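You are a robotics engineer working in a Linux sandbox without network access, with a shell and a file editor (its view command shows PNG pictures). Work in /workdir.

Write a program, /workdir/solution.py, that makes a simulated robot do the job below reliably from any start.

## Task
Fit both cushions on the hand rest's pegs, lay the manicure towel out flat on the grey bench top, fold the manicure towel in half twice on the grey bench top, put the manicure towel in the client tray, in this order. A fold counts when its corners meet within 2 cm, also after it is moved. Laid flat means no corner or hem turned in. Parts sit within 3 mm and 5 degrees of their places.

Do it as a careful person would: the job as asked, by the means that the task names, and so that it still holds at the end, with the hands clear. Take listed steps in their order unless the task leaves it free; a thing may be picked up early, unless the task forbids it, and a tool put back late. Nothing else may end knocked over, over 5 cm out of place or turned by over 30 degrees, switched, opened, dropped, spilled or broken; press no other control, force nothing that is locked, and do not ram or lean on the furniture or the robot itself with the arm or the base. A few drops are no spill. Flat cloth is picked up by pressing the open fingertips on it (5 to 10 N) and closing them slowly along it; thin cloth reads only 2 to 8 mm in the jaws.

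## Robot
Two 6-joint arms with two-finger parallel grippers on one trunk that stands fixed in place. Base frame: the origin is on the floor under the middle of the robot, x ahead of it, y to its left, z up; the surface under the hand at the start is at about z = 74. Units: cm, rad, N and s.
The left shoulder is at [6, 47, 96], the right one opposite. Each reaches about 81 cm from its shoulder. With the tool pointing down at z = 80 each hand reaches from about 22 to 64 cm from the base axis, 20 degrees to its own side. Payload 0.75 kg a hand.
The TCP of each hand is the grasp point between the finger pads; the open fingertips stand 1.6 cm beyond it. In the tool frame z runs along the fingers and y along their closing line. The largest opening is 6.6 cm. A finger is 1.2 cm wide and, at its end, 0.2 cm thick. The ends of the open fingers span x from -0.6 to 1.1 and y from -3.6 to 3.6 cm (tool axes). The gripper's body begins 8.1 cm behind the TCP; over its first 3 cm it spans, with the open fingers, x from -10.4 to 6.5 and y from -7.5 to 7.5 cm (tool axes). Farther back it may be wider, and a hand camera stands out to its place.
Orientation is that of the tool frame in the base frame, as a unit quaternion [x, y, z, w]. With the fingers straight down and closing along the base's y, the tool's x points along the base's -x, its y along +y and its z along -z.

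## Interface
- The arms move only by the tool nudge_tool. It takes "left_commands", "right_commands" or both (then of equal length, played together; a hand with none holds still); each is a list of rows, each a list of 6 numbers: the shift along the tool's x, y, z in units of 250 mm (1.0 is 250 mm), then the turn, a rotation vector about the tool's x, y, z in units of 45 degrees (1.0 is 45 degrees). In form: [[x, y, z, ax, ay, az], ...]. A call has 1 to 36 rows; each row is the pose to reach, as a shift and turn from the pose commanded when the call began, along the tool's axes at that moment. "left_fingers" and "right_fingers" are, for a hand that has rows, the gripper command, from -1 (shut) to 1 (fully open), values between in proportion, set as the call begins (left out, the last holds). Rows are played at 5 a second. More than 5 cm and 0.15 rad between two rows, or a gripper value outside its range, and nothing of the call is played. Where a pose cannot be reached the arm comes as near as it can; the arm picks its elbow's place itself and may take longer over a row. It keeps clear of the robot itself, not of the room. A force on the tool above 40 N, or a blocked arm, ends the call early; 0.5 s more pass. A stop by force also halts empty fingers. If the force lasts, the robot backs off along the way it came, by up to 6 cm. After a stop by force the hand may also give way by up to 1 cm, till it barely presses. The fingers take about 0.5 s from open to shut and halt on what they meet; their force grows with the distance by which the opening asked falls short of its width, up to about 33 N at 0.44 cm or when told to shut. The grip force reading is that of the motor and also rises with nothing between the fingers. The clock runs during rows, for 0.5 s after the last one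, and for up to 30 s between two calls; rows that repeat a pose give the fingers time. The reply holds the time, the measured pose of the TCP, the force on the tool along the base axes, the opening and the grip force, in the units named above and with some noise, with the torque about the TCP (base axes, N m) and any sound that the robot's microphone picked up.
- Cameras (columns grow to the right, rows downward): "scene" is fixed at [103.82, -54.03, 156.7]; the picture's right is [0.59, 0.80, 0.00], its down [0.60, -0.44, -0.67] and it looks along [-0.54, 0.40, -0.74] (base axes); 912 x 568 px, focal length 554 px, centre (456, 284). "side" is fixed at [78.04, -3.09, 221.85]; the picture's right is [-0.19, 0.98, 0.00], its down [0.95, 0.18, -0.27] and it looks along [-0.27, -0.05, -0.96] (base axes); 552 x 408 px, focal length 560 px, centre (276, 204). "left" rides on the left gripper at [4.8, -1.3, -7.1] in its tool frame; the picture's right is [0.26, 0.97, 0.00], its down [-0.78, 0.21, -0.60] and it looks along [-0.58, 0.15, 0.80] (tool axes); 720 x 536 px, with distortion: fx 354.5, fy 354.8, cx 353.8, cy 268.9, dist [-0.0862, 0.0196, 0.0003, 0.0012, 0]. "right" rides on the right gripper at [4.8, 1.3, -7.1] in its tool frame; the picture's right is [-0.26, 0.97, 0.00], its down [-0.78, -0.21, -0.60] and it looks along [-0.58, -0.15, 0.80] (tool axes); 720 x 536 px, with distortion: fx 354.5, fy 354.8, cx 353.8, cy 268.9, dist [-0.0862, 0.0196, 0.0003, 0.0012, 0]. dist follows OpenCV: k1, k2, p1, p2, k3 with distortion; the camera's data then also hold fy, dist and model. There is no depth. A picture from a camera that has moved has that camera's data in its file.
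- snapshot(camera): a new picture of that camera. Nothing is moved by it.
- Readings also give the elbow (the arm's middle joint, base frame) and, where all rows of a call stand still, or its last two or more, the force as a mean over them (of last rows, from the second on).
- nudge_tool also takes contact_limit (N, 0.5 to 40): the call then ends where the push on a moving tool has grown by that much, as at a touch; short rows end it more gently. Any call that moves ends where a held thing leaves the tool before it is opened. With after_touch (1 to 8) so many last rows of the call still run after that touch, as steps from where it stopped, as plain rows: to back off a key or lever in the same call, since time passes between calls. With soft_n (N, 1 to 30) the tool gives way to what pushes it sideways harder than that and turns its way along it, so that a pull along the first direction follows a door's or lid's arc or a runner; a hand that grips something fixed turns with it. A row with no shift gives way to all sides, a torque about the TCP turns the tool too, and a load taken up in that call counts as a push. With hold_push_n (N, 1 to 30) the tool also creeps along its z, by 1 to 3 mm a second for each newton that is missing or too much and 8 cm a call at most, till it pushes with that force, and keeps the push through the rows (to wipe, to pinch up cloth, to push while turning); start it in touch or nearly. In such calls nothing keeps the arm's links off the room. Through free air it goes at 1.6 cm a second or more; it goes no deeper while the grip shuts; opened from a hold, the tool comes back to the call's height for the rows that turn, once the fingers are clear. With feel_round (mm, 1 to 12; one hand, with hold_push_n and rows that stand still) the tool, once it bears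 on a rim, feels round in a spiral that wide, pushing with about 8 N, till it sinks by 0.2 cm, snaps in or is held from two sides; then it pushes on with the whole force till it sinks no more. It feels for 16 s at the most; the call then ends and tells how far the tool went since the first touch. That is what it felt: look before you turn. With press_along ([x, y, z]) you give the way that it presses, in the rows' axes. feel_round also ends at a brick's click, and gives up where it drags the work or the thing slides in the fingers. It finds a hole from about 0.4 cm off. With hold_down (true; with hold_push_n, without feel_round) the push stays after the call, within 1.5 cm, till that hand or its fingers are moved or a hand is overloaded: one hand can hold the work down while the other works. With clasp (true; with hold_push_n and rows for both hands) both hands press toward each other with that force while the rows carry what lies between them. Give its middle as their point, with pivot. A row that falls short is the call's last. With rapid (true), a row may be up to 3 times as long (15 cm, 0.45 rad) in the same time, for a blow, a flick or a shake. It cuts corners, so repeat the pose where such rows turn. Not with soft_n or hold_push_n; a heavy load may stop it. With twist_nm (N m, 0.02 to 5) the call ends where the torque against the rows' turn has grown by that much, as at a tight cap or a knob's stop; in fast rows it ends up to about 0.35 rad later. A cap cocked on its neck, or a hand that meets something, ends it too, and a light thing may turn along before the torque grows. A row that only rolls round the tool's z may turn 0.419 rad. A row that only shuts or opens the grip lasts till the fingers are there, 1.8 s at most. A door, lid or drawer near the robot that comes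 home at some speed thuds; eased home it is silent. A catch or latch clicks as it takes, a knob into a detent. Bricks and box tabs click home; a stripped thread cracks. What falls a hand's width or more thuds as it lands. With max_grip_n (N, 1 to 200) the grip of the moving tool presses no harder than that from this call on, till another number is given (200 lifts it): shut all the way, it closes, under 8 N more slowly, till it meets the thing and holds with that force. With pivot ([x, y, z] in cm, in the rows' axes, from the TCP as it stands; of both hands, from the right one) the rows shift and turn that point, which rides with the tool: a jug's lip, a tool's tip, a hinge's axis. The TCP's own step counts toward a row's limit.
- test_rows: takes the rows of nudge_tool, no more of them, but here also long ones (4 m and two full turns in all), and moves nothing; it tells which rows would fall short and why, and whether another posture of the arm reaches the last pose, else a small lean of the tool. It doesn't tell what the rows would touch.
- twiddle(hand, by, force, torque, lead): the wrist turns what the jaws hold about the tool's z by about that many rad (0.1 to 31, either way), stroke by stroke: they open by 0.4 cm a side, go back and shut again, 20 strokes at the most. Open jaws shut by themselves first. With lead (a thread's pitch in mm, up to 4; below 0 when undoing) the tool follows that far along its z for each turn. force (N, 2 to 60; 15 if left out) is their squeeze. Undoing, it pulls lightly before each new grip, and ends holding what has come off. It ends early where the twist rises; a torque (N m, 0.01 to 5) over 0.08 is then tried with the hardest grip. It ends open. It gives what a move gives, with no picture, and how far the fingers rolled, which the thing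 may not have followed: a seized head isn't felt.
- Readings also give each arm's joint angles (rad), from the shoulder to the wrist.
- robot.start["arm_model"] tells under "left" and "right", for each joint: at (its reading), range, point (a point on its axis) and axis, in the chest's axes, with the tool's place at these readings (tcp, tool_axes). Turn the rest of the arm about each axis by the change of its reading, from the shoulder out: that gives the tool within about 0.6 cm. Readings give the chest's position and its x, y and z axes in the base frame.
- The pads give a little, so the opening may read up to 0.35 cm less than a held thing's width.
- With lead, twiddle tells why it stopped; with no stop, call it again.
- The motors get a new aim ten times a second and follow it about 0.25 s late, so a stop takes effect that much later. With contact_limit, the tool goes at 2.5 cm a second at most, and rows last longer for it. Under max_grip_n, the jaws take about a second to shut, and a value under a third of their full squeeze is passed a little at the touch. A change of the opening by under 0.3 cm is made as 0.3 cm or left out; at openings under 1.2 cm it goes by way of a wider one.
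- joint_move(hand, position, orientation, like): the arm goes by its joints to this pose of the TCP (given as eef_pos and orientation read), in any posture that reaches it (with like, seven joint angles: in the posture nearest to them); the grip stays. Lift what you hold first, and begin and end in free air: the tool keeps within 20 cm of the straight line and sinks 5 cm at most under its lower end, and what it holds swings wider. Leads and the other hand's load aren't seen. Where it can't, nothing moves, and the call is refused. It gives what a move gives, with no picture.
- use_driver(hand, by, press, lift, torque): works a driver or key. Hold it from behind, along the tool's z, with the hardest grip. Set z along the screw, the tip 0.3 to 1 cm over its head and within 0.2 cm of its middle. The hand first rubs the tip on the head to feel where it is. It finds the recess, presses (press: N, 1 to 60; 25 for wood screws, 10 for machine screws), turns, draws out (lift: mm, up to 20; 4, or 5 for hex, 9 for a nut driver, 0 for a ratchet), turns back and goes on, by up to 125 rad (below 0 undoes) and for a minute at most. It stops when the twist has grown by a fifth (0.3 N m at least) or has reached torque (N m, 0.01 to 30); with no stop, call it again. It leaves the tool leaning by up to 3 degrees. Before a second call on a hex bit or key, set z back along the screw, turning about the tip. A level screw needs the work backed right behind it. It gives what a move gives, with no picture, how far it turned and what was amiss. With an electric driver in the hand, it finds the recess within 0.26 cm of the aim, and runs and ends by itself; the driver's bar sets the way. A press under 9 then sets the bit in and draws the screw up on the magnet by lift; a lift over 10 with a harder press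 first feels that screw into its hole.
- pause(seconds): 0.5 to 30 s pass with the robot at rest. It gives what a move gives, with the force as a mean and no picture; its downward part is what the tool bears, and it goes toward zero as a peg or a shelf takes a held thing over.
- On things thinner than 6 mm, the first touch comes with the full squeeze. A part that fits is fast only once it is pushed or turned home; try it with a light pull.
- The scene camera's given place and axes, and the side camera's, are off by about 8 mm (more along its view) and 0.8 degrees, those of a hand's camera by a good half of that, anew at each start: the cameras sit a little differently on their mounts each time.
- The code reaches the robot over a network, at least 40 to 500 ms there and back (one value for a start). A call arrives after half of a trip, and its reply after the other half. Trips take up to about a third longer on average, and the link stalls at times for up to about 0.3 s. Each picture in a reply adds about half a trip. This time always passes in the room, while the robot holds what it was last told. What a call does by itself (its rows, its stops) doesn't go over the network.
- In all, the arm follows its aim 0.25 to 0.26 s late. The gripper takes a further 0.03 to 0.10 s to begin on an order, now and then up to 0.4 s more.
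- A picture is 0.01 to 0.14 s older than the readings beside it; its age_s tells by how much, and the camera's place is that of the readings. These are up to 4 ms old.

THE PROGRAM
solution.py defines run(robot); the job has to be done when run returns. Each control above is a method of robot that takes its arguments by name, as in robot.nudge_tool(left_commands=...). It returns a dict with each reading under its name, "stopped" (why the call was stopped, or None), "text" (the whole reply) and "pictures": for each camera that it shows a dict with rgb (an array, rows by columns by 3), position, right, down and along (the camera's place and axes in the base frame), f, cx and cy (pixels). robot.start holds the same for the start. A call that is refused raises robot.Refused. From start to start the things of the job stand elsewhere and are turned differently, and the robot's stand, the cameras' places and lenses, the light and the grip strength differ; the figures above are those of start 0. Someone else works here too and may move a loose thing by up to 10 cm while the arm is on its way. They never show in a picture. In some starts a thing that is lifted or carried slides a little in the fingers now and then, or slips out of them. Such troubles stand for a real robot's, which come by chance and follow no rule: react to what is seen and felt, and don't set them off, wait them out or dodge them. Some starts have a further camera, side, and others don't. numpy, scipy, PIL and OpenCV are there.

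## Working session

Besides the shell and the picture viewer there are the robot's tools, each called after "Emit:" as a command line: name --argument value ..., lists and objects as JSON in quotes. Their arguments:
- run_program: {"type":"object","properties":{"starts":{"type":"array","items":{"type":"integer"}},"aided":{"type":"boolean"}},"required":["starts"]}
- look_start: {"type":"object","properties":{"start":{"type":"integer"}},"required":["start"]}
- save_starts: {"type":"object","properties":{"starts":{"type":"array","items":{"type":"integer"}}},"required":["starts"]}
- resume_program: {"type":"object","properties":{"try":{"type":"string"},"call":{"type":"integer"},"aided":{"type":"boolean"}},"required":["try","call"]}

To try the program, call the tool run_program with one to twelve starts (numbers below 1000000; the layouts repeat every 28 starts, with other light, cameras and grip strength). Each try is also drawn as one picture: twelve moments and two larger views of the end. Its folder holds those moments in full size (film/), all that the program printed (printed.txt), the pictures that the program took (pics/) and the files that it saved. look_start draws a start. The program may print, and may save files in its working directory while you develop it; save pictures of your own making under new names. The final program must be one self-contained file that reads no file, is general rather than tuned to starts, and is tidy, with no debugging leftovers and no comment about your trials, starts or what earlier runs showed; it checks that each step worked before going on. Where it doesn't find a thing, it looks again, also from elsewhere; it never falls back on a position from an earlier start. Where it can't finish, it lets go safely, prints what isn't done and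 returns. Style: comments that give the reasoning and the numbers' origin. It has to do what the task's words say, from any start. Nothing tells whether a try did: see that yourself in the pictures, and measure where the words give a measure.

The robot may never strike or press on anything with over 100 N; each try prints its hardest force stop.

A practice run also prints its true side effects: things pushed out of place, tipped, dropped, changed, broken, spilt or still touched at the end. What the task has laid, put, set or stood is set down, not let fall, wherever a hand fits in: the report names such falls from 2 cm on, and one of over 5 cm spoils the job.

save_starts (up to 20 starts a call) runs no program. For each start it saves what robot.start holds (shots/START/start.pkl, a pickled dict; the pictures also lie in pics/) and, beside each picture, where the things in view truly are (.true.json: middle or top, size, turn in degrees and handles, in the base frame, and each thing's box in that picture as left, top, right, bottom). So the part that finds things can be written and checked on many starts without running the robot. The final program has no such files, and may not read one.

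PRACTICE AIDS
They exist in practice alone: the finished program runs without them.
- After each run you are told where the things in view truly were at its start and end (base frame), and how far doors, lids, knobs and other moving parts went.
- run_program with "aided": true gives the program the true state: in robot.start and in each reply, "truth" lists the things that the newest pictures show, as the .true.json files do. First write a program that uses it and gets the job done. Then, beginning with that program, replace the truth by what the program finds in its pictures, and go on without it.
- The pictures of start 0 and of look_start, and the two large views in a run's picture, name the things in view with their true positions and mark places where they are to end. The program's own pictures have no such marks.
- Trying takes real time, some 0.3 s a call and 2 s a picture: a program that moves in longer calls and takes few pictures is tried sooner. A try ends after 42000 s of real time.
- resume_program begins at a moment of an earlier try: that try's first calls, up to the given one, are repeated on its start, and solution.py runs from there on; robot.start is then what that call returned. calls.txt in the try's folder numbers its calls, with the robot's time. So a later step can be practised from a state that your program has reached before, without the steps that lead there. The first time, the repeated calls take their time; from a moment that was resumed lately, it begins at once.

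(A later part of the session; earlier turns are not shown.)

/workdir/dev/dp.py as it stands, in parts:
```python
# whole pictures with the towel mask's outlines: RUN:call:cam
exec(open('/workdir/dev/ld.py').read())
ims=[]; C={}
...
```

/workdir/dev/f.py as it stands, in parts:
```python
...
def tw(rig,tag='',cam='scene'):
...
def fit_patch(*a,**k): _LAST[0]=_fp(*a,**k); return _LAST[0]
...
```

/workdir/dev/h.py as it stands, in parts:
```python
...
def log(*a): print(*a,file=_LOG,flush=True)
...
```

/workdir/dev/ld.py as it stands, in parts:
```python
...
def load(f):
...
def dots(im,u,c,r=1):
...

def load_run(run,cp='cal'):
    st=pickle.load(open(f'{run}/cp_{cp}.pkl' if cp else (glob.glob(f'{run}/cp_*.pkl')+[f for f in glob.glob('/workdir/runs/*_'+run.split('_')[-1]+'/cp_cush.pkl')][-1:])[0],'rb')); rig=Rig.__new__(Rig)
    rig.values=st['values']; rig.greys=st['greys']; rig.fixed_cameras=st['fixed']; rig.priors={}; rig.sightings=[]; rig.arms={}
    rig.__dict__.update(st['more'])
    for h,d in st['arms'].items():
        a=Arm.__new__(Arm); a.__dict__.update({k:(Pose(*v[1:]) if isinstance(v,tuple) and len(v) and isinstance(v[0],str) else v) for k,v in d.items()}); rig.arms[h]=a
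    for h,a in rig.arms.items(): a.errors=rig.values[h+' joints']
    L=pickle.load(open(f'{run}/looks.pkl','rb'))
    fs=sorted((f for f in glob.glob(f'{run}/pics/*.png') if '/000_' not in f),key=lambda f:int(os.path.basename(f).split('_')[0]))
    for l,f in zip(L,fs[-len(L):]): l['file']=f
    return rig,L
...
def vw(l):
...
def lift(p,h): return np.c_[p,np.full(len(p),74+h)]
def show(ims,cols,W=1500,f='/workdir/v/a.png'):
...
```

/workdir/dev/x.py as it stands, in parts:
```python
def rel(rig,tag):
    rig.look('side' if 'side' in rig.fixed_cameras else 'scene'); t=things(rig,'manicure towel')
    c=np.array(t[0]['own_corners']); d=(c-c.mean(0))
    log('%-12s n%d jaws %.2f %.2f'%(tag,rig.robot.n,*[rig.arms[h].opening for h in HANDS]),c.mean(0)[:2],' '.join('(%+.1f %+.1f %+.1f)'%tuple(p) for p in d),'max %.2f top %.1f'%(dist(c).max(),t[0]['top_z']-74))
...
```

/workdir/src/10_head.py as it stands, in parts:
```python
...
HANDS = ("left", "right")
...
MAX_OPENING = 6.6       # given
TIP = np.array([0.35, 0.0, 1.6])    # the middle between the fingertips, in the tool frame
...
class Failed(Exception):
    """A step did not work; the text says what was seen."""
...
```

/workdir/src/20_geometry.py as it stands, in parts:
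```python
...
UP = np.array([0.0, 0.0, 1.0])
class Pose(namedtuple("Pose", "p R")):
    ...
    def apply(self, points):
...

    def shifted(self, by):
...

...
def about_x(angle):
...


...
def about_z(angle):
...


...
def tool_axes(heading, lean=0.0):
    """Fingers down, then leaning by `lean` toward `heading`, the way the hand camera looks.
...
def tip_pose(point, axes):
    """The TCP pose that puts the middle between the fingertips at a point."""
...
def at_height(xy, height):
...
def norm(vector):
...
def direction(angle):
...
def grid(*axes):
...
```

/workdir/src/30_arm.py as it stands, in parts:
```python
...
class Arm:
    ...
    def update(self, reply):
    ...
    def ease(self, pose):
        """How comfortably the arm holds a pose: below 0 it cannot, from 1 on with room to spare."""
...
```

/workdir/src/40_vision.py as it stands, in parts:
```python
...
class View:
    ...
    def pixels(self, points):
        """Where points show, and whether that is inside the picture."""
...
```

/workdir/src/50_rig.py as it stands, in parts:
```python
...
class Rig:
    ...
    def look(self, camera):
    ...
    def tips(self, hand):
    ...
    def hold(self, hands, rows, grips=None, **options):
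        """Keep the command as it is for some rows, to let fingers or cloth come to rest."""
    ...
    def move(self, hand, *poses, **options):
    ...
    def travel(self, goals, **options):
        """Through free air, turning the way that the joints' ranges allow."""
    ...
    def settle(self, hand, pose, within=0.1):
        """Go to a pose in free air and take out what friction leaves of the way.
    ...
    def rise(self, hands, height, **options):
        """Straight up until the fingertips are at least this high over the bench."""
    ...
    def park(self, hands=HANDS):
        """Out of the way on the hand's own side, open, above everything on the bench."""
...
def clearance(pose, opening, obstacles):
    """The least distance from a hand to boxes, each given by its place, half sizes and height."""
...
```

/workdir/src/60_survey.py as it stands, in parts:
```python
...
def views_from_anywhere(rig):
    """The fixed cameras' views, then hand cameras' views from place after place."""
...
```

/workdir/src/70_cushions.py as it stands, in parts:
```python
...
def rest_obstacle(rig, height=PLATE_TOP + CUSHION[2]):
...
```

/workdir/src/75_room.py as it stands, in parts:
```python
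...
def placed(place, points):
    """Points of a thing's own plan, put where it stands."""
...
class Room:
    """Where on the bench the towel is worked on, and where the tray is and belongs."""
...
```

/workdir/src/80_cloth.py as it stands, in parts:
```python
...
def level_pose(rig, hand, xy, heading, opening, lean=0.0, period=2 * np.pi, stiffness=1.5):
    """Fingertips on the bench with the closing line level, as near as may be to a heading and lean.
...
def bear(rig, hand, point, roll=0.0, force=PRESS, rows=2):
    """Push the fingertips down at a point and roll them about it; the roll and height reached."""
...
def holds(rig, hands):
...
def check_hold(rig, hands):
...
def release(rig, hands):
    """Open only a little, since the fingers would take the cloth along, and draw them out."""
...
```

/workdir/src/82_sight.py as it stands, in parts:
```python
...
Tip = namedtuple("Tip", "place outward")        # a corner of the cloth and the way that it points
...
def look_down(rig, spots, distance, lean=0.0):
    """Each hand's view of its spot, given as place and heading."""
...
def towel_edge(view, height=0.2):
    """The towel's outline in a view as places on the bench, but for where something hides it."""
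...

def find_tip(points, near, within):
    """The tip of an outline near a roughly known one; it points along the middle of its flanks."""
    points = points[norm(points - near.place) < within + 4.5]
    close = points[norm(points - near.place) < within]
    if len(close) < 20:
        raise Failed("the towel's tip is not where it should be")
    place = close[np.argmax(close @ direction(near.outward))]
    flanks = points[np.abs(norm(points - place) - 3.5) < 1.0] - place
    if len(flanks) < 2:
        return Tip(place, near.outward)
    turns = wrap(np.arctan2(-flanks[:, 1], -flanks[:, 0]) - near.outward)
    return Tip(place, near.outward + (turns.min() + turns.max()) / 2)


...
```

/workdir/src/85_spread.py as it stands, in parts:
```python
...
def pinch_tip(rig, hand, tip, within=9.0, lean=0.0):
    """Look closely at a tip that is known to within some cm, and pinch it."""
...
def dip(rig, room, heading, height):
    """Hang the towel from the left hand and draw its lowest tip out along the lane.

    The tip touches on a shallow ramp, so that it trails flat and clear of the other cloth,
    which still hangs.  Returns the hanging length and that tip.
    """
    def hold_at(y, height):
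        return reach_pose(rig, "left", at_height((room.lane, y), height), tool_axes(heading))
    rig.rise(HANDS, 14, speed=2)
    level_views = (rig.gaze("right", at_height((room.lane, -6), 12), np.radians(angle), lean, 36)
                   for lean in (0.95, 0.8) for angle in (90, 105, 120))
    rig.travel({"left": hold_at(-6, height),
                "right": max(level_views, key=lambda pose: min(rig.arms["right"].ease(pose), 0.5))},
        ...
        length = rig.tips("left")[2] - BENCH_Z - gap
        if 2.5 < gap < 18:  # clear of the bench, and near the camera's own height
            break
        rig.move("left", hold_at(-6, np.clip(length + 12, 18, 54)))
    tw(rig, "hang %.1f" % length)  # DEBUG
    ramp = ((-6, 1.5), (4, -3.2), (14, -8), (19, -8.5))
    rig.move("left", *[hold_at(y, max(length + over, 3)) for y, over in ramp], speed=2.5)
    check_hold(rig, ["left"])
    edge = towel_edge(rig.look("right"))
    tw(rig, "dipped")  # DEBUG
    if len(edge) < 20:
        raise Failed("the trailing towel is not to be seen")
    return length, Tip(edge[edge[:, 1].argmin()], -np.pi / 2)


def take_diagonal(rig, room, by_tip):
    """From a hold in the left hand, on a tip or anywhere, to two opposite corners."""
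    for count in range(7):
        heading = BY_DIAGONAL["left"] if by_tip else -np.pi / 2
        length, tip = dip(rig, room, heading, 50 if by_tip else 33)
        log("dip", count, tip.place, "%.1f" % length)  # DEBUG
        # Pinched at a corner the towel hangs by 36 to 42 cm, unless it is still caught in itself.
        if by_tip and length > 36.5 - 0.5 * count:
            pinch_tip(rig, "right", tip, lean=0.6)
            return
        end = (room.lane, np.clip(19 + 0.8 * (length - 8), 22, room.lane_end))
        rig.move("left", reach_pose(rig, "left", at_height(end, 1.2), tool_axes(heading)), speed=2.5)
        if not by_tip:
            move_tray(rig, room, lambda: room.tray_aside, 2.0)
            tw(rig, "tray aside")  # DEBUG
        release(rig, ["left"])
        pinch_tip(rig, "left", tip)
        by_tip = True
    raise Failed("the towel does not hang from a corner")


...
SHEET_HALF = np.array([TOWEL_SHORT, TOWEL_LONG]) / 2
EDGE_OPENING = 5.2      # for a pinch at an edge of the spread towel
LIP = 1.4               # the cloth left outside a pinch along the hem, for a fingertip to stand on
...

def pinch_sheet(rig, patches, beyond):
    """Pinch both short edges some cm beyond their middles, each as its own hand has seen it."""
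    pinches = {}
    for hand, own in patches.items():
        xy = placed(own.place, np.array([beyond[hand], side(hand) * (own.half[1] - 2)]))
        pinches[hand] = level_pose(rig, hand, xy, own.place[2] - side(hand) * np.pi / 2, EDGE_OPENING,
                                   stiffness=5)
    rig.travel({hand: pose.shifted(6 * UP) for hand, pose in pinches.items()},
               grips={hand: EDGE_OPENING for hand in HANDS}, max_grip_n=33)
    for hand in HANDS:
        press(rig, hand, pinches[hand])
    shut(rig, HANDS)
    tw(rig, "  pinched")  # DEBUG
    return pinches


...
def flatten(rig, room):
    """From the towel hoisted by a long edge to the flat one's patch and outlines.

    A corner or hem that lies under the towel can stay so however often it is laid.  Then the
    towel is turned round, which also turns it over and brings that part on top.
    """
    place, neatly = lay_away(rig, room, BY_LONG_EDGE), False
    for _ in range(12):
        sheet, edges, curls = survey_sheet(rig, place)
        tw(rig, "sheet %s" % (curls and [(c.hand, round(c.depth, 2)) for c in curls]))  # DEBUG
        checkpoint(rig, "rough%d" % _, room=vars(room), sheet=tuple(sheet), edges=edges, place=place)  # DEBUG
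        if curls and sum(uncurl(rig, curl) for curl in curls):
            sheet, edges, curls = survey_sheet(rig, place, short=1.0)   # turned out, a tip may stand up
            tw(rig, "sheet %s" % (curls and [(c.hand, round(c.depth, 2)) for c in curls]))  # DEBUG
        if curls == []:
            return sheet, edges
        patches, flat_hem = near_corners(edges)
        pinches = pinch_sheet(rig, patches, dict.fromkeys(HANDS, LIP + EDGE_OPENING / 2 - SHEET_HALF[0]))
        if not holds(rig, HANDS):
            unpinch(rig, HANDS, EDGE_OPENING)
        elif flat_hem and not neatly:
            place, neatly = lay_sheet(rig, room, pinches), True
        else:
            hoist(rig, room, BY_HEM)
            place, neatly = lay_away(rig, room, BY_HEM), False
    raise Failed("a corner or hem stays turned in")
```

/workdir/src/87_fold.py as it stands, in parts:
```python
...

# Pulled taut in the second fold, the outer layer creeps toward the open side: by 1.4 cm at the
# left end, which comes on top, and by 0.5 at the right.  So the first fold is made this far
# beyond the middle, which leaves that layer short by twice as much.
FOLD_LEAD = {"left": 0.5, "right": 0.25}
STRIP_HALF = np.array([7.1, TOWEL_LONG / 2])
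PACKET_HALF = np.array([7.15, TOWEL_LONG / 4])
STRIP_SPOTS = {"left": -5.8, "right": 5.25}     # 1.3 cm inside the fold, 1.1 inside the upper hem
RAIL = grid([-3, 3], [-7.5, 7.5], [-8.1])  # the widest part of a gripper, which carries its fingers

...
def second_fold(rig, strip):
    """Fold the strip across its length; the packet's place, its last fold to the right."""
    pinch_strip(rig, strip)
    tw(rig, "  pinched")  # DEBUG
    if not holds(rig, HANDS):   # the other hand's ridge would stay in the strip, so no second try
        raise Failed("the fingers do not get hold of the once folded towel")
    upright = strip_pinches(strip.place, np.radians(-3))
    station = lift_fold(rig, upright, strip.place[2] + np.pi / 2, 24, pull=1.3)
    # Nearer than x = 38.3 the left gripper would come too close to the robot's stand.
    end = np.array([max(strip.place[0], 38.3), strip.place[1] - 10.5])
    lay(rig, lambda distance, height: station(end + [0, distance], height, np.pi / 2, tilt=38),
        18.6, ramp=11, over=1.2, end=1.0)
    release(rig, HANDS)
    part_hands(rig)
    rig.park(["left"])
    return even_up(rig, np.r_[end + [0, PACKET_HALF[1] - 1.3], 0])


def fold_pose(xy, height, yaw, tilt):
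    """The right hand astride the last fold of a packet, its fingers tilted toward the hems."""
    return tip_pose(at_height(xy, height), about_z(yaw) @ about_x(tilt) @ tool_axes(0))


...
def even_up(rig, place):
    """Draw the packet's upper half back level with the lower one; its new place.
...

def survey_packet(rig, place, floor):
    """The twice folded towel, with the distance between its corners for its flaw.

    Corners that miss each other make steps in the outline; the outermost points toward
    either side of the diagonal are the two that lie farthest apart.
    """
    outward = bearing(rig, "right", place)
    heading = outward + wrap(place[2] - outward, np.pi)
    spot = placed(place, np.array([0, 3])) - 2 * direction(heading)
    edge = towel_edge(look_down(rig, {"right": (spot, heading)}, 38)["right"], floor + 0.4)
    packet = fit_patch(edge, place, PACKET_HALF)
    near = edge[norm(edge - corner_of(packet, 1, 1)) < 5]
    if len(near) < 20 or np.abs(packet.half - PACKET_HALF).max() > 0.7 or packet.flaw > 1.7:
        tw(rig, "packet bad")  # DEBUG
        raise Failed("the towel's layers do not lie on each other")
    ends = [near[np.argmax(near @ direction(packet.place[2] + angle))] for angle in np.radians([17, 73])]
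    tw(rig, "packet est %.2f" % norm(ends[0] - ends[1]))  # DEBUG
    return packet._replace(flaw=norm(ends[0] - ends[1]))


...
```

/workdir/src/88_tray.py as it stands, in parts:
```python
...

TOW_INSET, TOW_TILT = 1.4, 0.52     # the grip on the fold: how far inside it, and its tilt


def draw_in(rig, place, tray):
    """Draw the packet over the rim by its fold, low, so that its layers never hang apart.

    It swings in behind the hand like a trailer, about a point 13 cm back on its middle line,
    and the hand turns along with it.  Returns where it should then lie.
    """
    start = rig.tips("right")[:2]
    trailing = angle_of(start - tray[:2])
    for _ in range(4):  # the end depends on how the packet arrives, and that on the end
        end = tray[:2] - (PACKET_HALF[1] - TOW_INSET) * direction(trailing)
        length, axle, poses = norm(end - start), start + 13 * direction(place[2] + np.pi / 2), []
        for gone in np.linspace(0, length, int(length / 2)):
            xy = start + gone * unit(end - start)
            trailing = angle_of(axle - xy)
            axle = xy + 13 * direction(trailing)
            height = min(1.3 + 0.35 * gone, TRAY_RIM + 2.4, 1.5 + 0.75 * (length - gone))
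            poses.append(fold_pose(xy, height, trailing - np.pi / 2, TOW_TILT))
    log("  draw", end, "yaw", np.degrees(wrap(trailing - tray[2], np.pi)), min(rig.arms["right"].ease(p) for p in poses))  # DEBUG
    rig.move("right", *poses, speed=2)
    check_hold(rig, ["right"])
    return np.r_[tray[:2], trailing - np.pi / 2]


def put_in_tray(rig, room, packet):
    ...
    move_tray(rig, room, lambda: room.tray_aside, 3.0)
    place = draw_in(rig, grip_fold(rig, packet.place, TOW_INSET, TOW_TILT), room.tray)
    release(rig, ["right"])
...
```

```bash
cd /workdir; cut -c1-150 $(ls -d runs/09*_start76 | tail -1)/log.txt; python3 - <<'E'
import cv2,glob,numpy as np
ims=[]
for r in ('093','094'):
    fs=sorted(glob.glob(f'runs/{r}_start76/pics/*_side.png'),key=lambda f:int(f.split('/')[-1].split('_')[0])) or sorted(glob.glob(f'runs/{r}_start76/pics/*_scene.png'),key=lambda f:int(f.split('/')[-1].split('_')[0]))
    fs=fs[-7:]; fs=[fs[i] for i in (0,2,3,4,6)]
    row=[]
    for f in fs:
        im=cv2.imread(f); m=(im[...,0].astype(int)-im[...,1]>18)&(im[...,2].astype(int)-im[...,1]>5)
        ys,xs=np.nonzero(cv2.erode(m.astype(np.uint8),np.ones((3,3)))); cy,cx=int(np.median(ys)),int(np.median(xs)); h=60 if 'side' in f else 80
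        row.append(cv2.resize(im[max(cy-h,0):cy+h,max(cx-h,0):cx+h],(340,340),interpolation=cv2.INTER_CUBIC))
    ims.append(np.hstack(row))
cv2.imwrite('v/a.png',np.vstack(ims))
E
```

```text
  patch [39.12 -6.77] -3.1 [14.2  19.95] 534 [-0.62 -0.29 -0.03  0.33  0.34] flaw 0.38
packet before grip n475 t694 w3 jaws 6.53 6.53 | (44.3 0.6 0.2) (45.0 1.8 0.5) (44.4 2.8 0.1) (43.6 2.6 0.1) open 0.26 top 2.3 D 2.12 1.23 1.42 0.82 2
  gripped [0.14 0.08 0.24] 0.4
left lean 40.000000000000014 [ 1.   -0.05  0.  ]
[ 0.21 -0.2   1.15]
pressed      n485 jaws 6.53 0.40 [44.32  2.02] (-0.0 -1.3 -0.0) (+0.7 -0.1 +0.3) (+0.1 +0.9 -0.1) (-0.7 +0.6 -0.1) max 2.20 top 2.7
tow 4        n487 jaws 6.50 0.40 [42.03  0.72] (+0.5 -1.1 -0.2) (+0.4 -0.0 +0.2) (-0.0 +0.8 +0.2) (-0.8 +0.4 -0.0) max 2.00 top 3.2
tow 8        n489 jaws 6.53 0.40 [42.52 -4.2 ] (+0.4 -1.0 -0.7) (-0.3 +0.1 +1.2) (+0.6 +0.4 +0.0) (-0.6 +0.5 -0.7) max 2.30 top 2.9
tow 12       n491 jaws 6.57 0.43 [43.   -9.38] (+0.4 -1.0 -0.1) (-0.1 +0.1 +0.3) (+0.2 +0.6 -0.1) (-0.5 +0.4 -0.1) max 1.66 top 2.9
tow 14       n493 jaws 6.57 0.40 [ 43.1  -10.88] (+0.4 -1.0 -0.1) (-0.1 +0.1 +0.3) (+0.2 +0.6 -0.1) (-0.5 +0.4 -0.1) max 1.66 top 2.9
[-0.64 -0.55  0.82] [ -0.81 -13.99]
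left off     n495 jaws 6.53 0.40 [ 43.1  -10.97] (+0.4 -1.0 -0.1) (-0.1 +0.1 +0.3) (+0.2 +0.6 -0.1) (-0.5 +0.4 -0.1) max 1.66 top 2.9
released     n498 jaws 6.53 2.51 [ 43.1  -10.93] (+0.4 -1.1 -0.1) (-0.1 +0.1 +0.3) (+0.2 +0.5 -0.1) (-0.5 +0.4 -0.1) max 1.75 top 2.8
```

View /workdir/v/a.png

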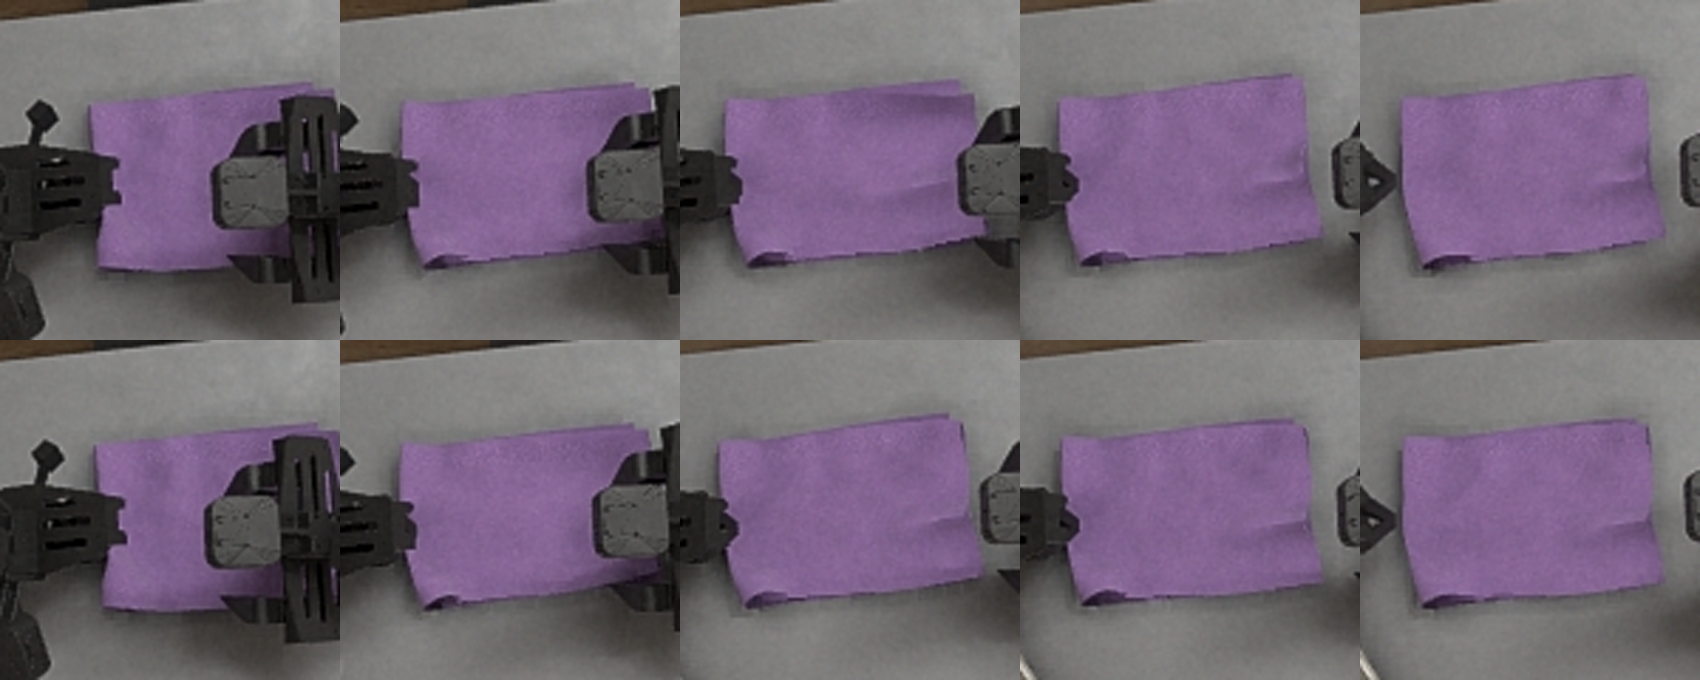

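```bash
cd /workdir; python3 - <<'E'
import re
def sub(f,a,b):
    s=open(f).read(); assert s.count(a)==1,(f,a,s.count(a)); open(f,'w').write(s.replace(a,b))
f='src/87_fold.py'
sub(f,'''# Pulled taut in the second fold, the outer layer creeps toward the open side: by 1.4 cm at the
# left end, which comes on top, and by 0.5 at the right.  So the first fold is made this far
# beyond the middle, which leaves that layer short by twice as much.
FOLD_LEAD = {"left": 0.5, "right": 0.25}
''','''# Pulled taut in the second fold, the outer layer creeps toward the open side by 0.5 cm or more.
# So the first fold is made this far beyond the middle, which leaves it short by twice as much.
FOLD_LEAD = 0.25
''')
sub(f,'''RAIL = grid(''','''TOW_INSET, TOW_TILT = 1.4, 0.52     # the grip on the last fold: how far inside it, and its tilt
RAIL = grid(''')
sub(f,'return even_up(rig, np.r_','return smooth_packet(rig, np.r_')
s=open(f).read()
a=s.index('def fold_pose'); b=s.index('def survey_packet')
s=s[:a]+'''def fold_pose(xy, height, yaw):
    """The right hand astride the last fold of a packet, its fingers tilted toward the hems."""
    return tip_pose(at_height(xy, height), about_z(yaw) @ about_x(TOW_TILT) @ tool_axes(0))


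def grip_fold(rig, place):
    """Grip the middle of a packet's last fold, which stands up in a ridge; the packet's place.

    The fingertips stay 1 cm over the bench and so leave the layers under them alone.
    """
    for opening in (3.8, 4.8):
        spot = placed(place, np.array([0, -7]))
        edge = towel_edge(look_down(rig, {"right": (spot, place[2])}, 26)["right"], 0.8)
        place = fit_patch(edge, place, PACKET_HALF, spread=0.1).place
        tw(rig, "packet before grip")  # DEBUG
        pose = fold_pose(placed(place, np.array([0, TOW_INSET - PACKET_HALF[1]])), 1.15, place[2])
        rig.travel({"right": pose.shifted(-5 * pose.R[:, 2])}, grips={"right": opening}, max_grip_n=33)
        rig.settle("right", pose.shifted(-2 * pose.R[:, 2]), 0.2)
        rig.move("right", pose, speed=0.5)
        rig.hold(["right"], 3, {"right": 0}, max_grip_n=33)
        log("  gripped", rig.tips("right") - pose.apply(TIP), rig.arms["right"].opening)  # DEBUG
        if holds(rig, ["right"]):
            return place
        release(rig, ["right"])
    raise Failed("the fingers do not get hold of the folded towel")


def smooth_packet(rig, place):
    """Draw the packet out from under the left fingertips, which levels its layers; its new place.

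    Laid down, the outer layer is slack along the open side, so one fingertip runs 1.2 cm inside
    that edge.  They begin 8.5 cm before the hems, and the arms give way by up to 2.5 cm.
    """
    place = grip_fold(rig, place)
    spot = placed(place, PACKET_HALF - [1.2 + MAX_OPENING / 2, 8.5])
    pose = level_pose(rig, "left", spot, place[2] - np.pi / 2, MAX_OPENING, lean=0.6, stiffness=5)
    log("  smooth lean %.0f" % np.degrees(np.arccos(-pose.R[2, 2])), pose.R[:, 1], rig.arms["left"].ease(pose), clearance(pose, MAX_OPENING, [rest_obstacle(rig)]))  # DEBUG
    rig.travel({"left": pose.shifted(9 * UP)})
    rig.settle("left", pose.shifted(2 * UP), 0.3)
    rig.move("left", pose.shifted(0.9 * UP), speed=0.4)
    bear(rig, "left", pose.apply(TIP), force=5, rows=8)
    way = 11 * direction(place[2] - np.pi / 2)
    rig.move("right", fold_pose(rig.tips("right")[:2] + way, 1.3, place[2]), speed=0.8)
    check_hold(rig, ["right"])
    rig.rise(["left"], 6, speed=1.0)
    release(rig, ["right"])
    rig.park(["left"])
    return place + np.r_[way, 0]


'''+s[b:]
open(f,'w').write(s)
f='src/88_tray.py'
sub(f,'''TOW_INSET, TOW_TILT = 1.4, 0.52     # the grip on the fold: how far inside it, and its tilt


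''','')
sub(f,'trailing - np.pi / 2, TOW_TILT))','trailing - np.pi / 2))')
sub(f,'grip_fold(rig, packet.place, TOW_INSET, TOW_TILT)','grip_fold(rig, packet.place)')
sub(f,'min(1.3 + 0.35 * gone,','min(1.3 + 0.45 * gone,')
f='src/85_spread.py'
sub(f,'''def pinch_sheet(rig, patches, beyond):''','''def pinch_sheet(rig, patches, beyond):''')
sub(f,'np.array([beyond[hand], side','np.array([beyond, side')
sub(f,'dict.fromkeys(HANDS, LIP + EDGE_OPENING / 2 - SHEET_HALF[0]))','LIP + EDGE_OPENING / 2 - SHEET_HALF[0])')
E
cat dev/mock2.py; cat src/60_survey.py | sed -n 1,60p
```

```text
# scripted kinematic check of the whole towel pipeline over the layouts
import sys,os,pickle,glob,json,numpy as np,cv2,inspect,time
from scipy.spatial.transform import Rotation as Ro
os.makedirs('/tmp/mock',exist_ok=True); os.chdir('/tmp/mock')
src=''.join(open(f).read() for f in sorted(glob.glob('/workdir/src/[1-9]*.py')))
def one(s,upper,verbose=False,curly=False):
    G={'__name__':'sol'}; exec(compile(src,'solution.py','exec'),G); globals().update({k:v for k,v in G.items() if k[0]!='_'})
    st=pickle.load(open(f'/workdir/shots/{s}/start.pkl','rb')); T={}
    for f in glob.glob(f'/workdir/shots/{s}/pics/*.true.json'):
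        for t in json.load(open(f))['things']: T[t['name']]=t
    mid=lambda t:np.array(t.get('centre',t.get('middle'))[:2]); 
    rest=np.r_[mid(T['hand rest']),np.pi/2]; x0=round(rest[0]-25)
    T.setdefault('client tray',dict(centre=[x0+20,rest[1]-34.5-33],yaw=20))
    yk=[k for k in T['client tray'] if 'yaw' in k or 'turn' in k][0]
    S=dict(tray=np.r_[mid(T['client tray']),wrap(np.radians(T['client tray'][yk]),np.pi)],heap=mid(T['manicure towel']),n=0); notes={}
    def note(k,v):
        st_=[f.function for f in inspect.stack(0) if f.filename=='solution.py' and f.function not in('send','play','follow','move','travel','carry','do_towel','spread','<lambda>','<dictcomp>','hold')]
        k=k+' '+'<'.join(st_[:3]); notes[k]=min(notes.get(k,9),v)
    class M:
        Refused=type('Refused',(Exception,),{})
        def __init__(s):
            s.start=st; s.t=0; s.n=0; s.op={'left':6.6,'right':6.6}; s.arm={h:Arm(h,st) for h in s.op}; s.cmd={h:s.arm[h].read for h in s.op}; s.shut={}
        def reply(s):
            r=dict(time=s.t,stopped=None,text='')
            for h in s.op: r.update({h+'_eef_pos':s.cmd[h].p.tolist(),h+'_orientation':Ro.from_matrix(s.cmd[h].R).as_quat().tolist(),h+'_opening':max(s.op[h],.45),h+'_wrist_force':[0,0,0]})
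            return r
        def nudge_tool(s,**a):
            s.n+=1; P={}
            for h in s.op:
                rows=a.get(h+'_commands')
                if rows is None: continue
                assert 1<=len(rows)<=36; r=np.array([[0]*6]+rows,float); k=3 if a.get('rapid') else 1
                assert np.linalg.norm(np.diff(r[:,:3],axis=0),axis=1).max()*25<=5*k,('row shift',h)
                Rs=Ro.from_rotvec(r[:,3:]*np.pi/4); assert (Rs[:-1].inv()*Rs[1:]).magnitude().max()<=.15*k,('row turn',h)
                P[h]=[s.cmd[h]@Pose(x[:3]*25,R.as_matrix()) for x,R in zip(r[1:],Rs[1:])]; n=len(rows)
                if h+'_fingers' in a: s.op[h]=(a[h+'_fingers']+1)*3.3
                q=np.array([s.arm[h].joints(p) for p in [s.cmd[h]]+P[h]])
                if abs(np.diff(q,axis=0)).max()>.5: note('jump '+h,-abs(np.diff(q,axis=0)).max())
                s.cmd[h]=P[h][-1]
                for p in P[h][::2]+P[h][-1:]:
                    e=s.arm[h].ease(p); pts=p.apply(hand_points(s.op[h])); cross=np.r_[grid([-3,0,3],np.linspace(-7.5,7.5,7),[-8.1]),grid(np.linspace(-10.4,6.5,8),[-3,0,3],[-8.1]),hand_points(s.op[h])[56:]]; c=box_distance(flat_pose(rest).inverse().apply(p.apply(cross)),[8.8,2.6,8.6]).min()
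                    if e<-0.05: note('ease '+h,e)
                    if c<.7: note('rest '+h,c)
                    if pts[:,0].max()>x0+56: note('wall '+h,x0+58-pts[:,0].max())
                    if p.p[0]<21.5: note('trunk '+h,p.p[0]-22)
                    if p.apply(cross[:45])[:,2].min()<75: note('bench '+h,p.apply(cross[:45])[:,2].min()-74)
            for i in range(0,n,2):
                a_,b_=(P[h][i] if h in P else s.cmd[h] for h in HANDS)
                if norm(a_.p-b_.p)<30:
                    box=grid(np.linspace(-10.4,6.5,6),np.linspace(-7.5,7.5,5),[-8.1,-12]); d=box_distance((a_.inverse()@b_).apply(box)-[-1.95,0,-12],[8.45,7.5,4]).min()
                    if d<0.1: note('hands',d)
            s.t+=.2*n+.8; return s.reply()
        def snapshot(s,camera): s.t+=.4; return dict(s.reply(),pictures={camera:None})
    m=M(); rig=Rig(m)
    for h in HANDS: rig.values[h+' joints']*=0
    rig.values['rest']=rest
    class V: camera='scene'
    G['Rig'].look=lambda self,c:(m.snapshot(c),V)[1]
    G.update(log=(print if verbose else lambda *a:print(*a) if 'strip at' in str(a[0]) else 0),tw=lambda *a:0,checkpoint=lambda *a,**k:0,start_over=lambda *a:1/0)
    G['find_bench_edge']=lambda rig:x0
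    G['spot_tray']=lambda v:S['tray']; G['measure_tray']=lambda v,p:S['tray'].copy()
    tr=G['tray_route']
    def tray_route(rig,tray,goal,cloth): r=tr(rig,tray,goal,cloth); S['tray']=goal.copy(); return r
    G['tray_route']=tray_route
    def spots(v,mg):
        if inspect.stack(0)[2].function=='pinch_heap' and inspect.stack(0)[1].frame.f_locals['hand']=='right': h=S['heap']; S['heap']=np.array([room.lane,-4]); return h+grid([-4,0,4],[-4,0,4])
        return S['heap']+grid([-4,0,4],[-4,0,4])
    G['towel_spots']=spots
    def edge(v,h=0):
        if inspect.stack(0)[1].function=='dip': S['n']+=1; return np.tile(rig.tips('left')[:2]-[1,16],(30,1))
        if inspect.stack(0)[1].function=='survey_packet': return np.tile(placed(inspect.stack(0)[1].frame.f_locals['place'],PACKET_HALF),(30,1))
        return np.zeros((30,2))
    G['gap_under']=lambda v,t:rig.tips('left')[2]-74-[22,31,39,43,43][S['n']]; G['near_corners']=lambda e:({h:Patch(S['pl'],SHEET_HALF,0) for h in HANDS},S['k']!=1 or not curly); G['towel_edge']=edge; G['find_tip']=lambda p,n,w:n; G['fit_patch']=lambda p,pl,h,**k:Patch(np.array(pl),np.array(h),0)
    G['find_flaps']=lambda rig,v:[Tip((rig.tips('left')+rig.tips('right'))[:2]/2+[20.5,8.5*side(h)],.18*side(h)) for h in HANDS[::-1]]; G['upper_flap']=lambda *a:upper
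    S['w']=[40.5,34,36,36,36,36]
    def stretch(rig):
        by=S['w'].pop(0)-span(rig); way=unit(rig.tips("left")-rig.tips("right")); carry(rig,[{h:rig.pose(h).shifted(side(h)*by/2*way) for h in HANDS}],.3)
    G['stretch']=stretch
    S['k']=0
    def survey_sheet(rig,place,**k):
        sh,ed=G['survey_patch'](rig,place,SHEET_HALF,30,.2); S['k']+=1; S['pl']=place
        cu=[Curl(h,Tip(corner_of(sh,x,side(h)),np.arctan2(side(h),x)),1.2) for h in HANDS for x in (-1,1)]
        return sh,ed,[None,cu,cu[1:2],None,[],[]][S['k']-1] if curly else [None,[]][S['k']-1]
    G['survey_sheet']=survey_sheet
    un=G['uncurl']
    def uncurl(rig,c):
        r=un(rig,c)
        if not r: note('no uncurl %s %.0f'%(c.hand,np.degrees(c.tip.outward)),0)
        return r
    G['uncurl']=uncurl
    rig.park(); room=Room(rig); t0=time.process_time()
    try: G['put_tray_back'](rig,room,G['do_towel'](rig,room)); rig.park(); res='ok'
    except ZeroDivisionError as e: res='FAILED '+repr(e.__context__)+' '+'<'.join(f.name for f in __import__('traceback').extract_tb(e.__context__.__traceback__)[::-1][:4])
    print(s,upper,'x0',x0,'yb %.0f'%(rest[1]-34.5),res,'sim %.0f calls %d cpu %.0f'%(m.t,m.n,time.process_time()-t0))
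    for k,v in notes.items(): print('     %.2f'%v,k)
for a in sys.argv[1:]:
    one(int(a.rstrip('lvc')),'left' if 'l' in a else 'right','v' in a,'c' in a)
# ---------------------------------------------------------------- finding things

SEARCH_AREA = (np.array([18.0, -75.0]), np.array([75.0, 62.0]))    # what the hands can reach


def blobs(view, kind, height):
    """Patches of a material in the search area: contour, its place on the bench and area."""
    found = []
    for contour in view.contours(kind):
        points = view.on_plane(contour, height)
        if ((points > SEARCH_AREA[0] - 5) & (points < SEARCH_AREA[1] + 5)).all():
            found.append((contour, points, cv2.contourArea(points.astype(np.float32))))
    return found


def oblong(points):
    """Place (x, y, yaw of the long side) and size of the smallest rectangle round points."""
    middle, size, degrees = cv2.minAreaRect(np.asarray(points, np.float32))
    yaw = np.radians(degrees) + (np.pi / 2 if size[1] > size[0] else 0)
    return np.array([*middle, wrap(yaw, np.pi)]), np.array(sorted(size, reverse=True))


def views_from_anywhere(rig):
    """The fixed cameras' views, then hand cameras' views from place after place."""
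    for camera in rig.fixed_cameras:
        yield rig.look(camera)
    for x, y in ((42, 25), (42, -25), (50, 8), (50, -8), (50, 40), (50, -45)):
        hand = "left" if y > 0 else "right"
        rig.park([other(hand)])
        rig.rise([hand], 14)
        heading = angle_of(np.array([x, y]) - rig.arms[hand].shoulder[:2]) / 2
        rig.travel({hand: rig.gaze(hand, at_height((x, y), 0), heading, -0.1, 36)},
                   grips={hand: MAX_OPENING})
        yield rig.look(hand)


def find_rest(views):
    """A rough place of the hand rest from the first view that shows most of it."""
    for view in views:
        for _, points, area in sorted(blobs(view, "brass", PLATE_TOP - 0.5), key=lambda b: -b[2]):
            place, size = oblong(points)
            if area > 55 and 14 < size[0] < 25 and size[1] < 13:
                return place
    raise Failed("the hand rest is not to be seen")


def rest_edges(rig, view):
    """Edge points of the brass near the rest's place, but for those next to a cushion."""
    middle = rig.values["rest"][:2]
    contours = [contour for contour, points, area in blobs(view, "brass", PLATE_TOP - 0.5)
                if norm(points.mean(0) - middle) < 13 and area > 1]
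    return view.edge_points("brass", contours, hiding="cushion")


def sight_rest(rig, view):
    """Add what a view shows of the rest's outline to the calibration."""
    points = rest_edges(rig, view)
    if len(points) > 30:
        rig.sightings.append(rig.sighting(view, "rest", REST_SHAPE, points))
    return len(points) > 30
```

```bash
cd /workdir; grep -n -B8 -A2 "OVER" runs/089_start79/log.txt | cut -c1-200; for r in runs/08[69]_*; do echo $r $(grep -c "^dip [0-9]" $r/log.txt) $(grep OVER $r/log.txt | cut -c6-50 | tr '\n' '|'); done
```

```text
51-  lay start n229 t360 w1417 jaws 0.26 0.21 | (58.4 -4.6 4.3) (57.4 -35.0 25.1) (54.5 -22.7 4.1) (59.7 5.4 23.2) open 0.22 top 25.1
52-  laid n232 t365 w1452 jaws 0.26 0.21 | (41.6 -3.0 0.3) (28.3 -35.0 3.2) (43.2 -22.3 0.2) (30.4 6.7 0.8) open 0.42 top 4.5
53-  flaps scene [(array([14.54, -8.68]), -22), (array([13.01, 10.82]), 25)]
54-  flaps side [(array([13.54, -9.28]), -22), (array([11.78, 10.16]), 31)]
55-== checkpoint M call 234
56-  hem right [-5.44  0.33] 121 0.011 -0.01
57-  hem left [-5.44  0.33] -117 0.114 0.85
58-upper left
59:OVER the towel's tip is not where it should be
60-over n241 t378 w1553 jaws 6.60 0.21 | (36.9 1.4 0.2) (28.0 -26.8 3.2) (40.5 -14.5 0.2) (33.4 8.4 2.2) open 0.37 top 4.3
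61-heap left [30.  3.]
62-  press left [ 0.02 -0.02  0.3 ] level -1.0 roll -1.7 head -62 lean 0
63-  shut ['left'] [0.31]
64-hang 33.7 n265 t421 w1759 jaws 0.31 6.60 | (32.8 -2.0 33.7) (32.9 -12.6 15.3) (37.6 -4.8 21.3) (38.9 -4.2 45.4) open 0.12 top 52.2
65-dipped n268 t426 w1791 jaws 0.31 6.60 | (33.5 23.3 8.8) (33.5 -4.0 0.1) (36.3 18.6 0.1) (38.5 22.7 22.1) open 0.21 top 27.2
66-dip 0 [34.08 -4.87] 33.7
67-tray [ 47.85 -54.91   2.15] 91 [0.14 0.19]
68-tray aside n275 t438 w1893 jaws 0.31 6.60 | (27.0 32.9 0.1) (37.5 4.0 0.1) (35.6 23.1 0.1) (40.3 39.8 1.9) open 0.41 top 3.6 tray {'centre': [47.2, -55.1, 75.1], 'yaw': -148.0}
69:OVER the towel's tip is not where it should be
70-over n281 t446 w1935 jaws 6.60 6.60 | (27.0 32.9 0.1) (37.5 4.0 0.1) (35.6 23.1 0.1) (40.5 41.0 2.3) open 0.42 top 4.5
71-heap left [29. 30.]
runs/086_start56 2
runs/086_start57 0
runs/086_start58 0
runs/086_start60 2
runs/086_start63 3 the tray does not slide to where it should|the tray does not slide to where it should|the tray does not slide to where it should|
runs/086_start64 2 the fingers do not get hold of the once folde|
runs/089_start62 2
runs/089_start65 3
runs/089_start67 3
runs/089_start69 2
runs/089_start76 5 forced|
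runs/089_start78 3
runs/089_start79 5 the towel's tip is not where it should be|the towel's tip is not where it should be|
runs/089_start83 6 the towel's tip is not where it should be|the towel's tip is not where it should be|the towel's tip is not where it should be|the towel's tip is not where it should be|the towel's tip is not where it should be|
```

```bash
cd /workdir; python3 - <<'E'
def sub(f,a,b):
    s=open(f).read(); assert s.count(a)==1,(f,a,s.count(a)); open(f,'w').write(s.replace(a,b))
f='src/82_sight.py'
sub(f,'''def find_tip(points, near, within):
    """The tip of an outline near a roughly known one; it points along the middle of its flanks."""
    points = points[norm(points - near.place) < within + 4.5]
    close = points[norm(points - near.place) < within]
    if len(close) < 20:
        raise Failed("the towel's tip is not where it should be")
''','''def trailing_tip(views, room):
    """The end of a towel that was drawn along the lane, from the first view that shows it."""
    for view in views:
        edge = towel_edge(view)
        # Cloth that hangs over the bench's edge is of no use, and would be misplaced.
        edge = edge[(edge[:, 0] > room.edge) & (edge[:, 0] < room.lane + 16)]
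        if len(edge) > 20:
            return Tip(edge[edge[:, 1].argmin()], -np.pi / 2)
    raise Failed("the trailing towel is not to be seen")


def find_tip(points, near, within):
    """The tip of an outline near a roughly known one; it points along the middle of its flanks.

    If the cloth has shifted by more than `within`, its nearest part is searched.
    """
    if len(points) < 20:
        raise Failed("the towel's tip is not to be seen")
    gaps = norm(points - near.place)
    close = points[gaps < max(within, gaps.min() + 4)]
''')
f='src/85_spread.py'
sub(f,'''    which still hangs.  Returns the hanging length and that tip.''','''    which still hangs.  Returns the hanging length.''')
sub(f,'''    edge = towel_edge(rig.look("right"))
    tw(rig, "dipped")  # DEBUG
    if len(edge) < 20:
        raise Failed("the trailing towel is not to be seen")
    return length, Tip(edge[edge[:, 1].argmin()], -np.pi / 2)
''','''    tw(rig, "dipped")  # DEBUG
    return length
''')
sub(f,'''        length, tip = dip(rig, room, heading, 50 if by_tip else 33)
        log("dip", count, tip.place, "%.1f" % length)  # DEBUG''','''        length = dip(rig, room, heading, 50 if by_tip else 33)
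        log("dip", count, "%.1f" % length)  # DEBUG''')
sub(f,'''            pinch_tip(rig, "right", tip, lean=0.6)''','''            pinch_tip(rig, "right", trailing_tip(map(rig.look, ["right"] + rig.fixed_cameras), room), lean=0.6)''')
sub(f,'''        pinch_tip(rig, "left", tip)
''','''        pinch_tip(rig, "left", trailing_tip(views_from_anywhere(rig), room))
''')
E
cat > dev/tt.py <<'E'
exec(open('/workdir/dev/ld.py').read())
ims=[]
for run in sorted(glob.glob('/workdir/runs/089_*'))+['/workdir/runs/086_start%d'%s for s in (56,60,64)]:
    rig,L=load_run(run,'cush'); room=Room.__new__(Room); room.__dict__.update(pickle.load(open(run+'/cp_cush.pkl','rb'))['extra']['room'])
    log_=open(run+'/log.txt').read().splitlines()
    ns=[int(l.split(' n')[1].split()[0]) for l in log_ if l.startswith('tray aside')]
    for n in ns:
        sc=[l for l in L if l['n']==n][0]; nx=[l for l in L if l['n']>n and l['camera']=='left']
        if not nx or nx[0]['n']>n+8: continue
        v=vw(sc); t=trailing_tip([v],room); w=vw(nx[0]); e=towel_edge(w); t2=find_tip(e,t,9)
        c=np.array([x for x in sc['truth'] if x['name']=='manicure towel'][0]['own_corners'])
        print(run[-11:],n,rig.fixed_cameras,'edge',room.edge,'lane %.0f'%room.lane,t.place,'close',t2.place,'%.0f'%np.degrees(t2.outward),'corner off %.1f'%norm(c[:,:2]-t2.place).min())
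        im=cv2.imread(nx[0]['file']); dots(im,w.pixels(lift(t.place[None],0.2))[0],(0,255,255),7); dots(im,w.pixels(lift(t2.place[None],0.2))[0],(0,0,255),5)
        dots(im,w.pixels(lift((t2.place-3.5*direction(t2.outward))[None],0.2))[0],(0,255,0),5); cv2.putText(im,run[-2:]+':%d'%n,(4,36),0,1.2,(0,255,255),2); ims.append(im)
show(ims,5,1900)
E
python3 dev/tt.py
```

```text
089_start62 161 ['scene', 'side'] edge 29.0 lane 40 [38.83  5.29] close [41.14  4.49] -77 corner off 2.4
089_start65 140 ['scene', 'side'] edge 21.5 lane 32 [31.7   3.99] close [31.79  3.93] -85 corner off 1.0
089_start67 148 ['scene', 'side'] edge 24.0 lane 35 [34.23  4.67] close [33.48  4.39] -103 corner off 0.6
089_start69 157 ['scene', 'side'] edge 29.25 lane 41 [39.59  1.4 ] close [38.74  2.  ] -85 corner off 1.2
089_start76 174 ['scene', 'side'] edge 24.5 lane 36 [38.17  4.81] close [39.73  5.64] -89 corner off 5.5
089_start76 560 ['scene', 'side'] edge 24.5 lane 36 [36.7   1.55] close [38.88  1.88] -63 corner off 0.8
089_start78 134 ['scene', 'side'] edge 23.0 lane 34 [32.97 14.46] close [30.81 13.09] -112 corner off 3.0
089_start79 178 ['scene', 'side'] edge 24.25 lane 35 [43.69 13.3 ] close [45.12 12.57] -72 corner off 1.3
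089_start79 275 ['scene', 'side'] edge 24.25 lane 35 [38.34  4.7 ] close [38.68  4.25] -78 corner off 1.2
089_start79 312 ['scene', 'side'] edge 24.25 lane 35 [29.09  7.29] close [29.01  6.74] -117 corner off 1.1
089_start83 166 ['scene', 'side'] edge 16.75 lane 32 [29.13 13.16] close [36.85 13.14] -87 corner off 3.6
089_start83 230 ['scene', 'side'] edge 16.75 lane 32 [23.4  11.08] close [22.17 11.04] -176 corner off 7.7
089_start83 269 ['scene', 'side'] edge 16.75 lane 32 [24.95  8.85] close [33.29  8.9 ] -61 corner off 1.3
089_start83 308 ['scene', 'side'] edge 16.75 lane 32 [17.33 14.2 ] close [25.86 14.31] -136 corner off 0.8
089_start83 346 ['scene', 'side'] edge 16.75 lane 32 [18.55 11.91] close [26.28 11.77] -151 corner off 0.9
086_start56 139 ['scene', 'side'] edge 33.5 lane 45 [36.35  3.59] close [36.5   3.32] -87 corner off 0.4
086_start60 164 ['scene', 'side'] edge 28.0 lane 39 [45.4   2.89] close [46.27  2.81] -61 corner off 0.3
086_start64 141 ['scene', 'side'] edge 25.5 lane 36 [33.86 10.73] close [33.62 10.25] -94 corner off 1.6
```

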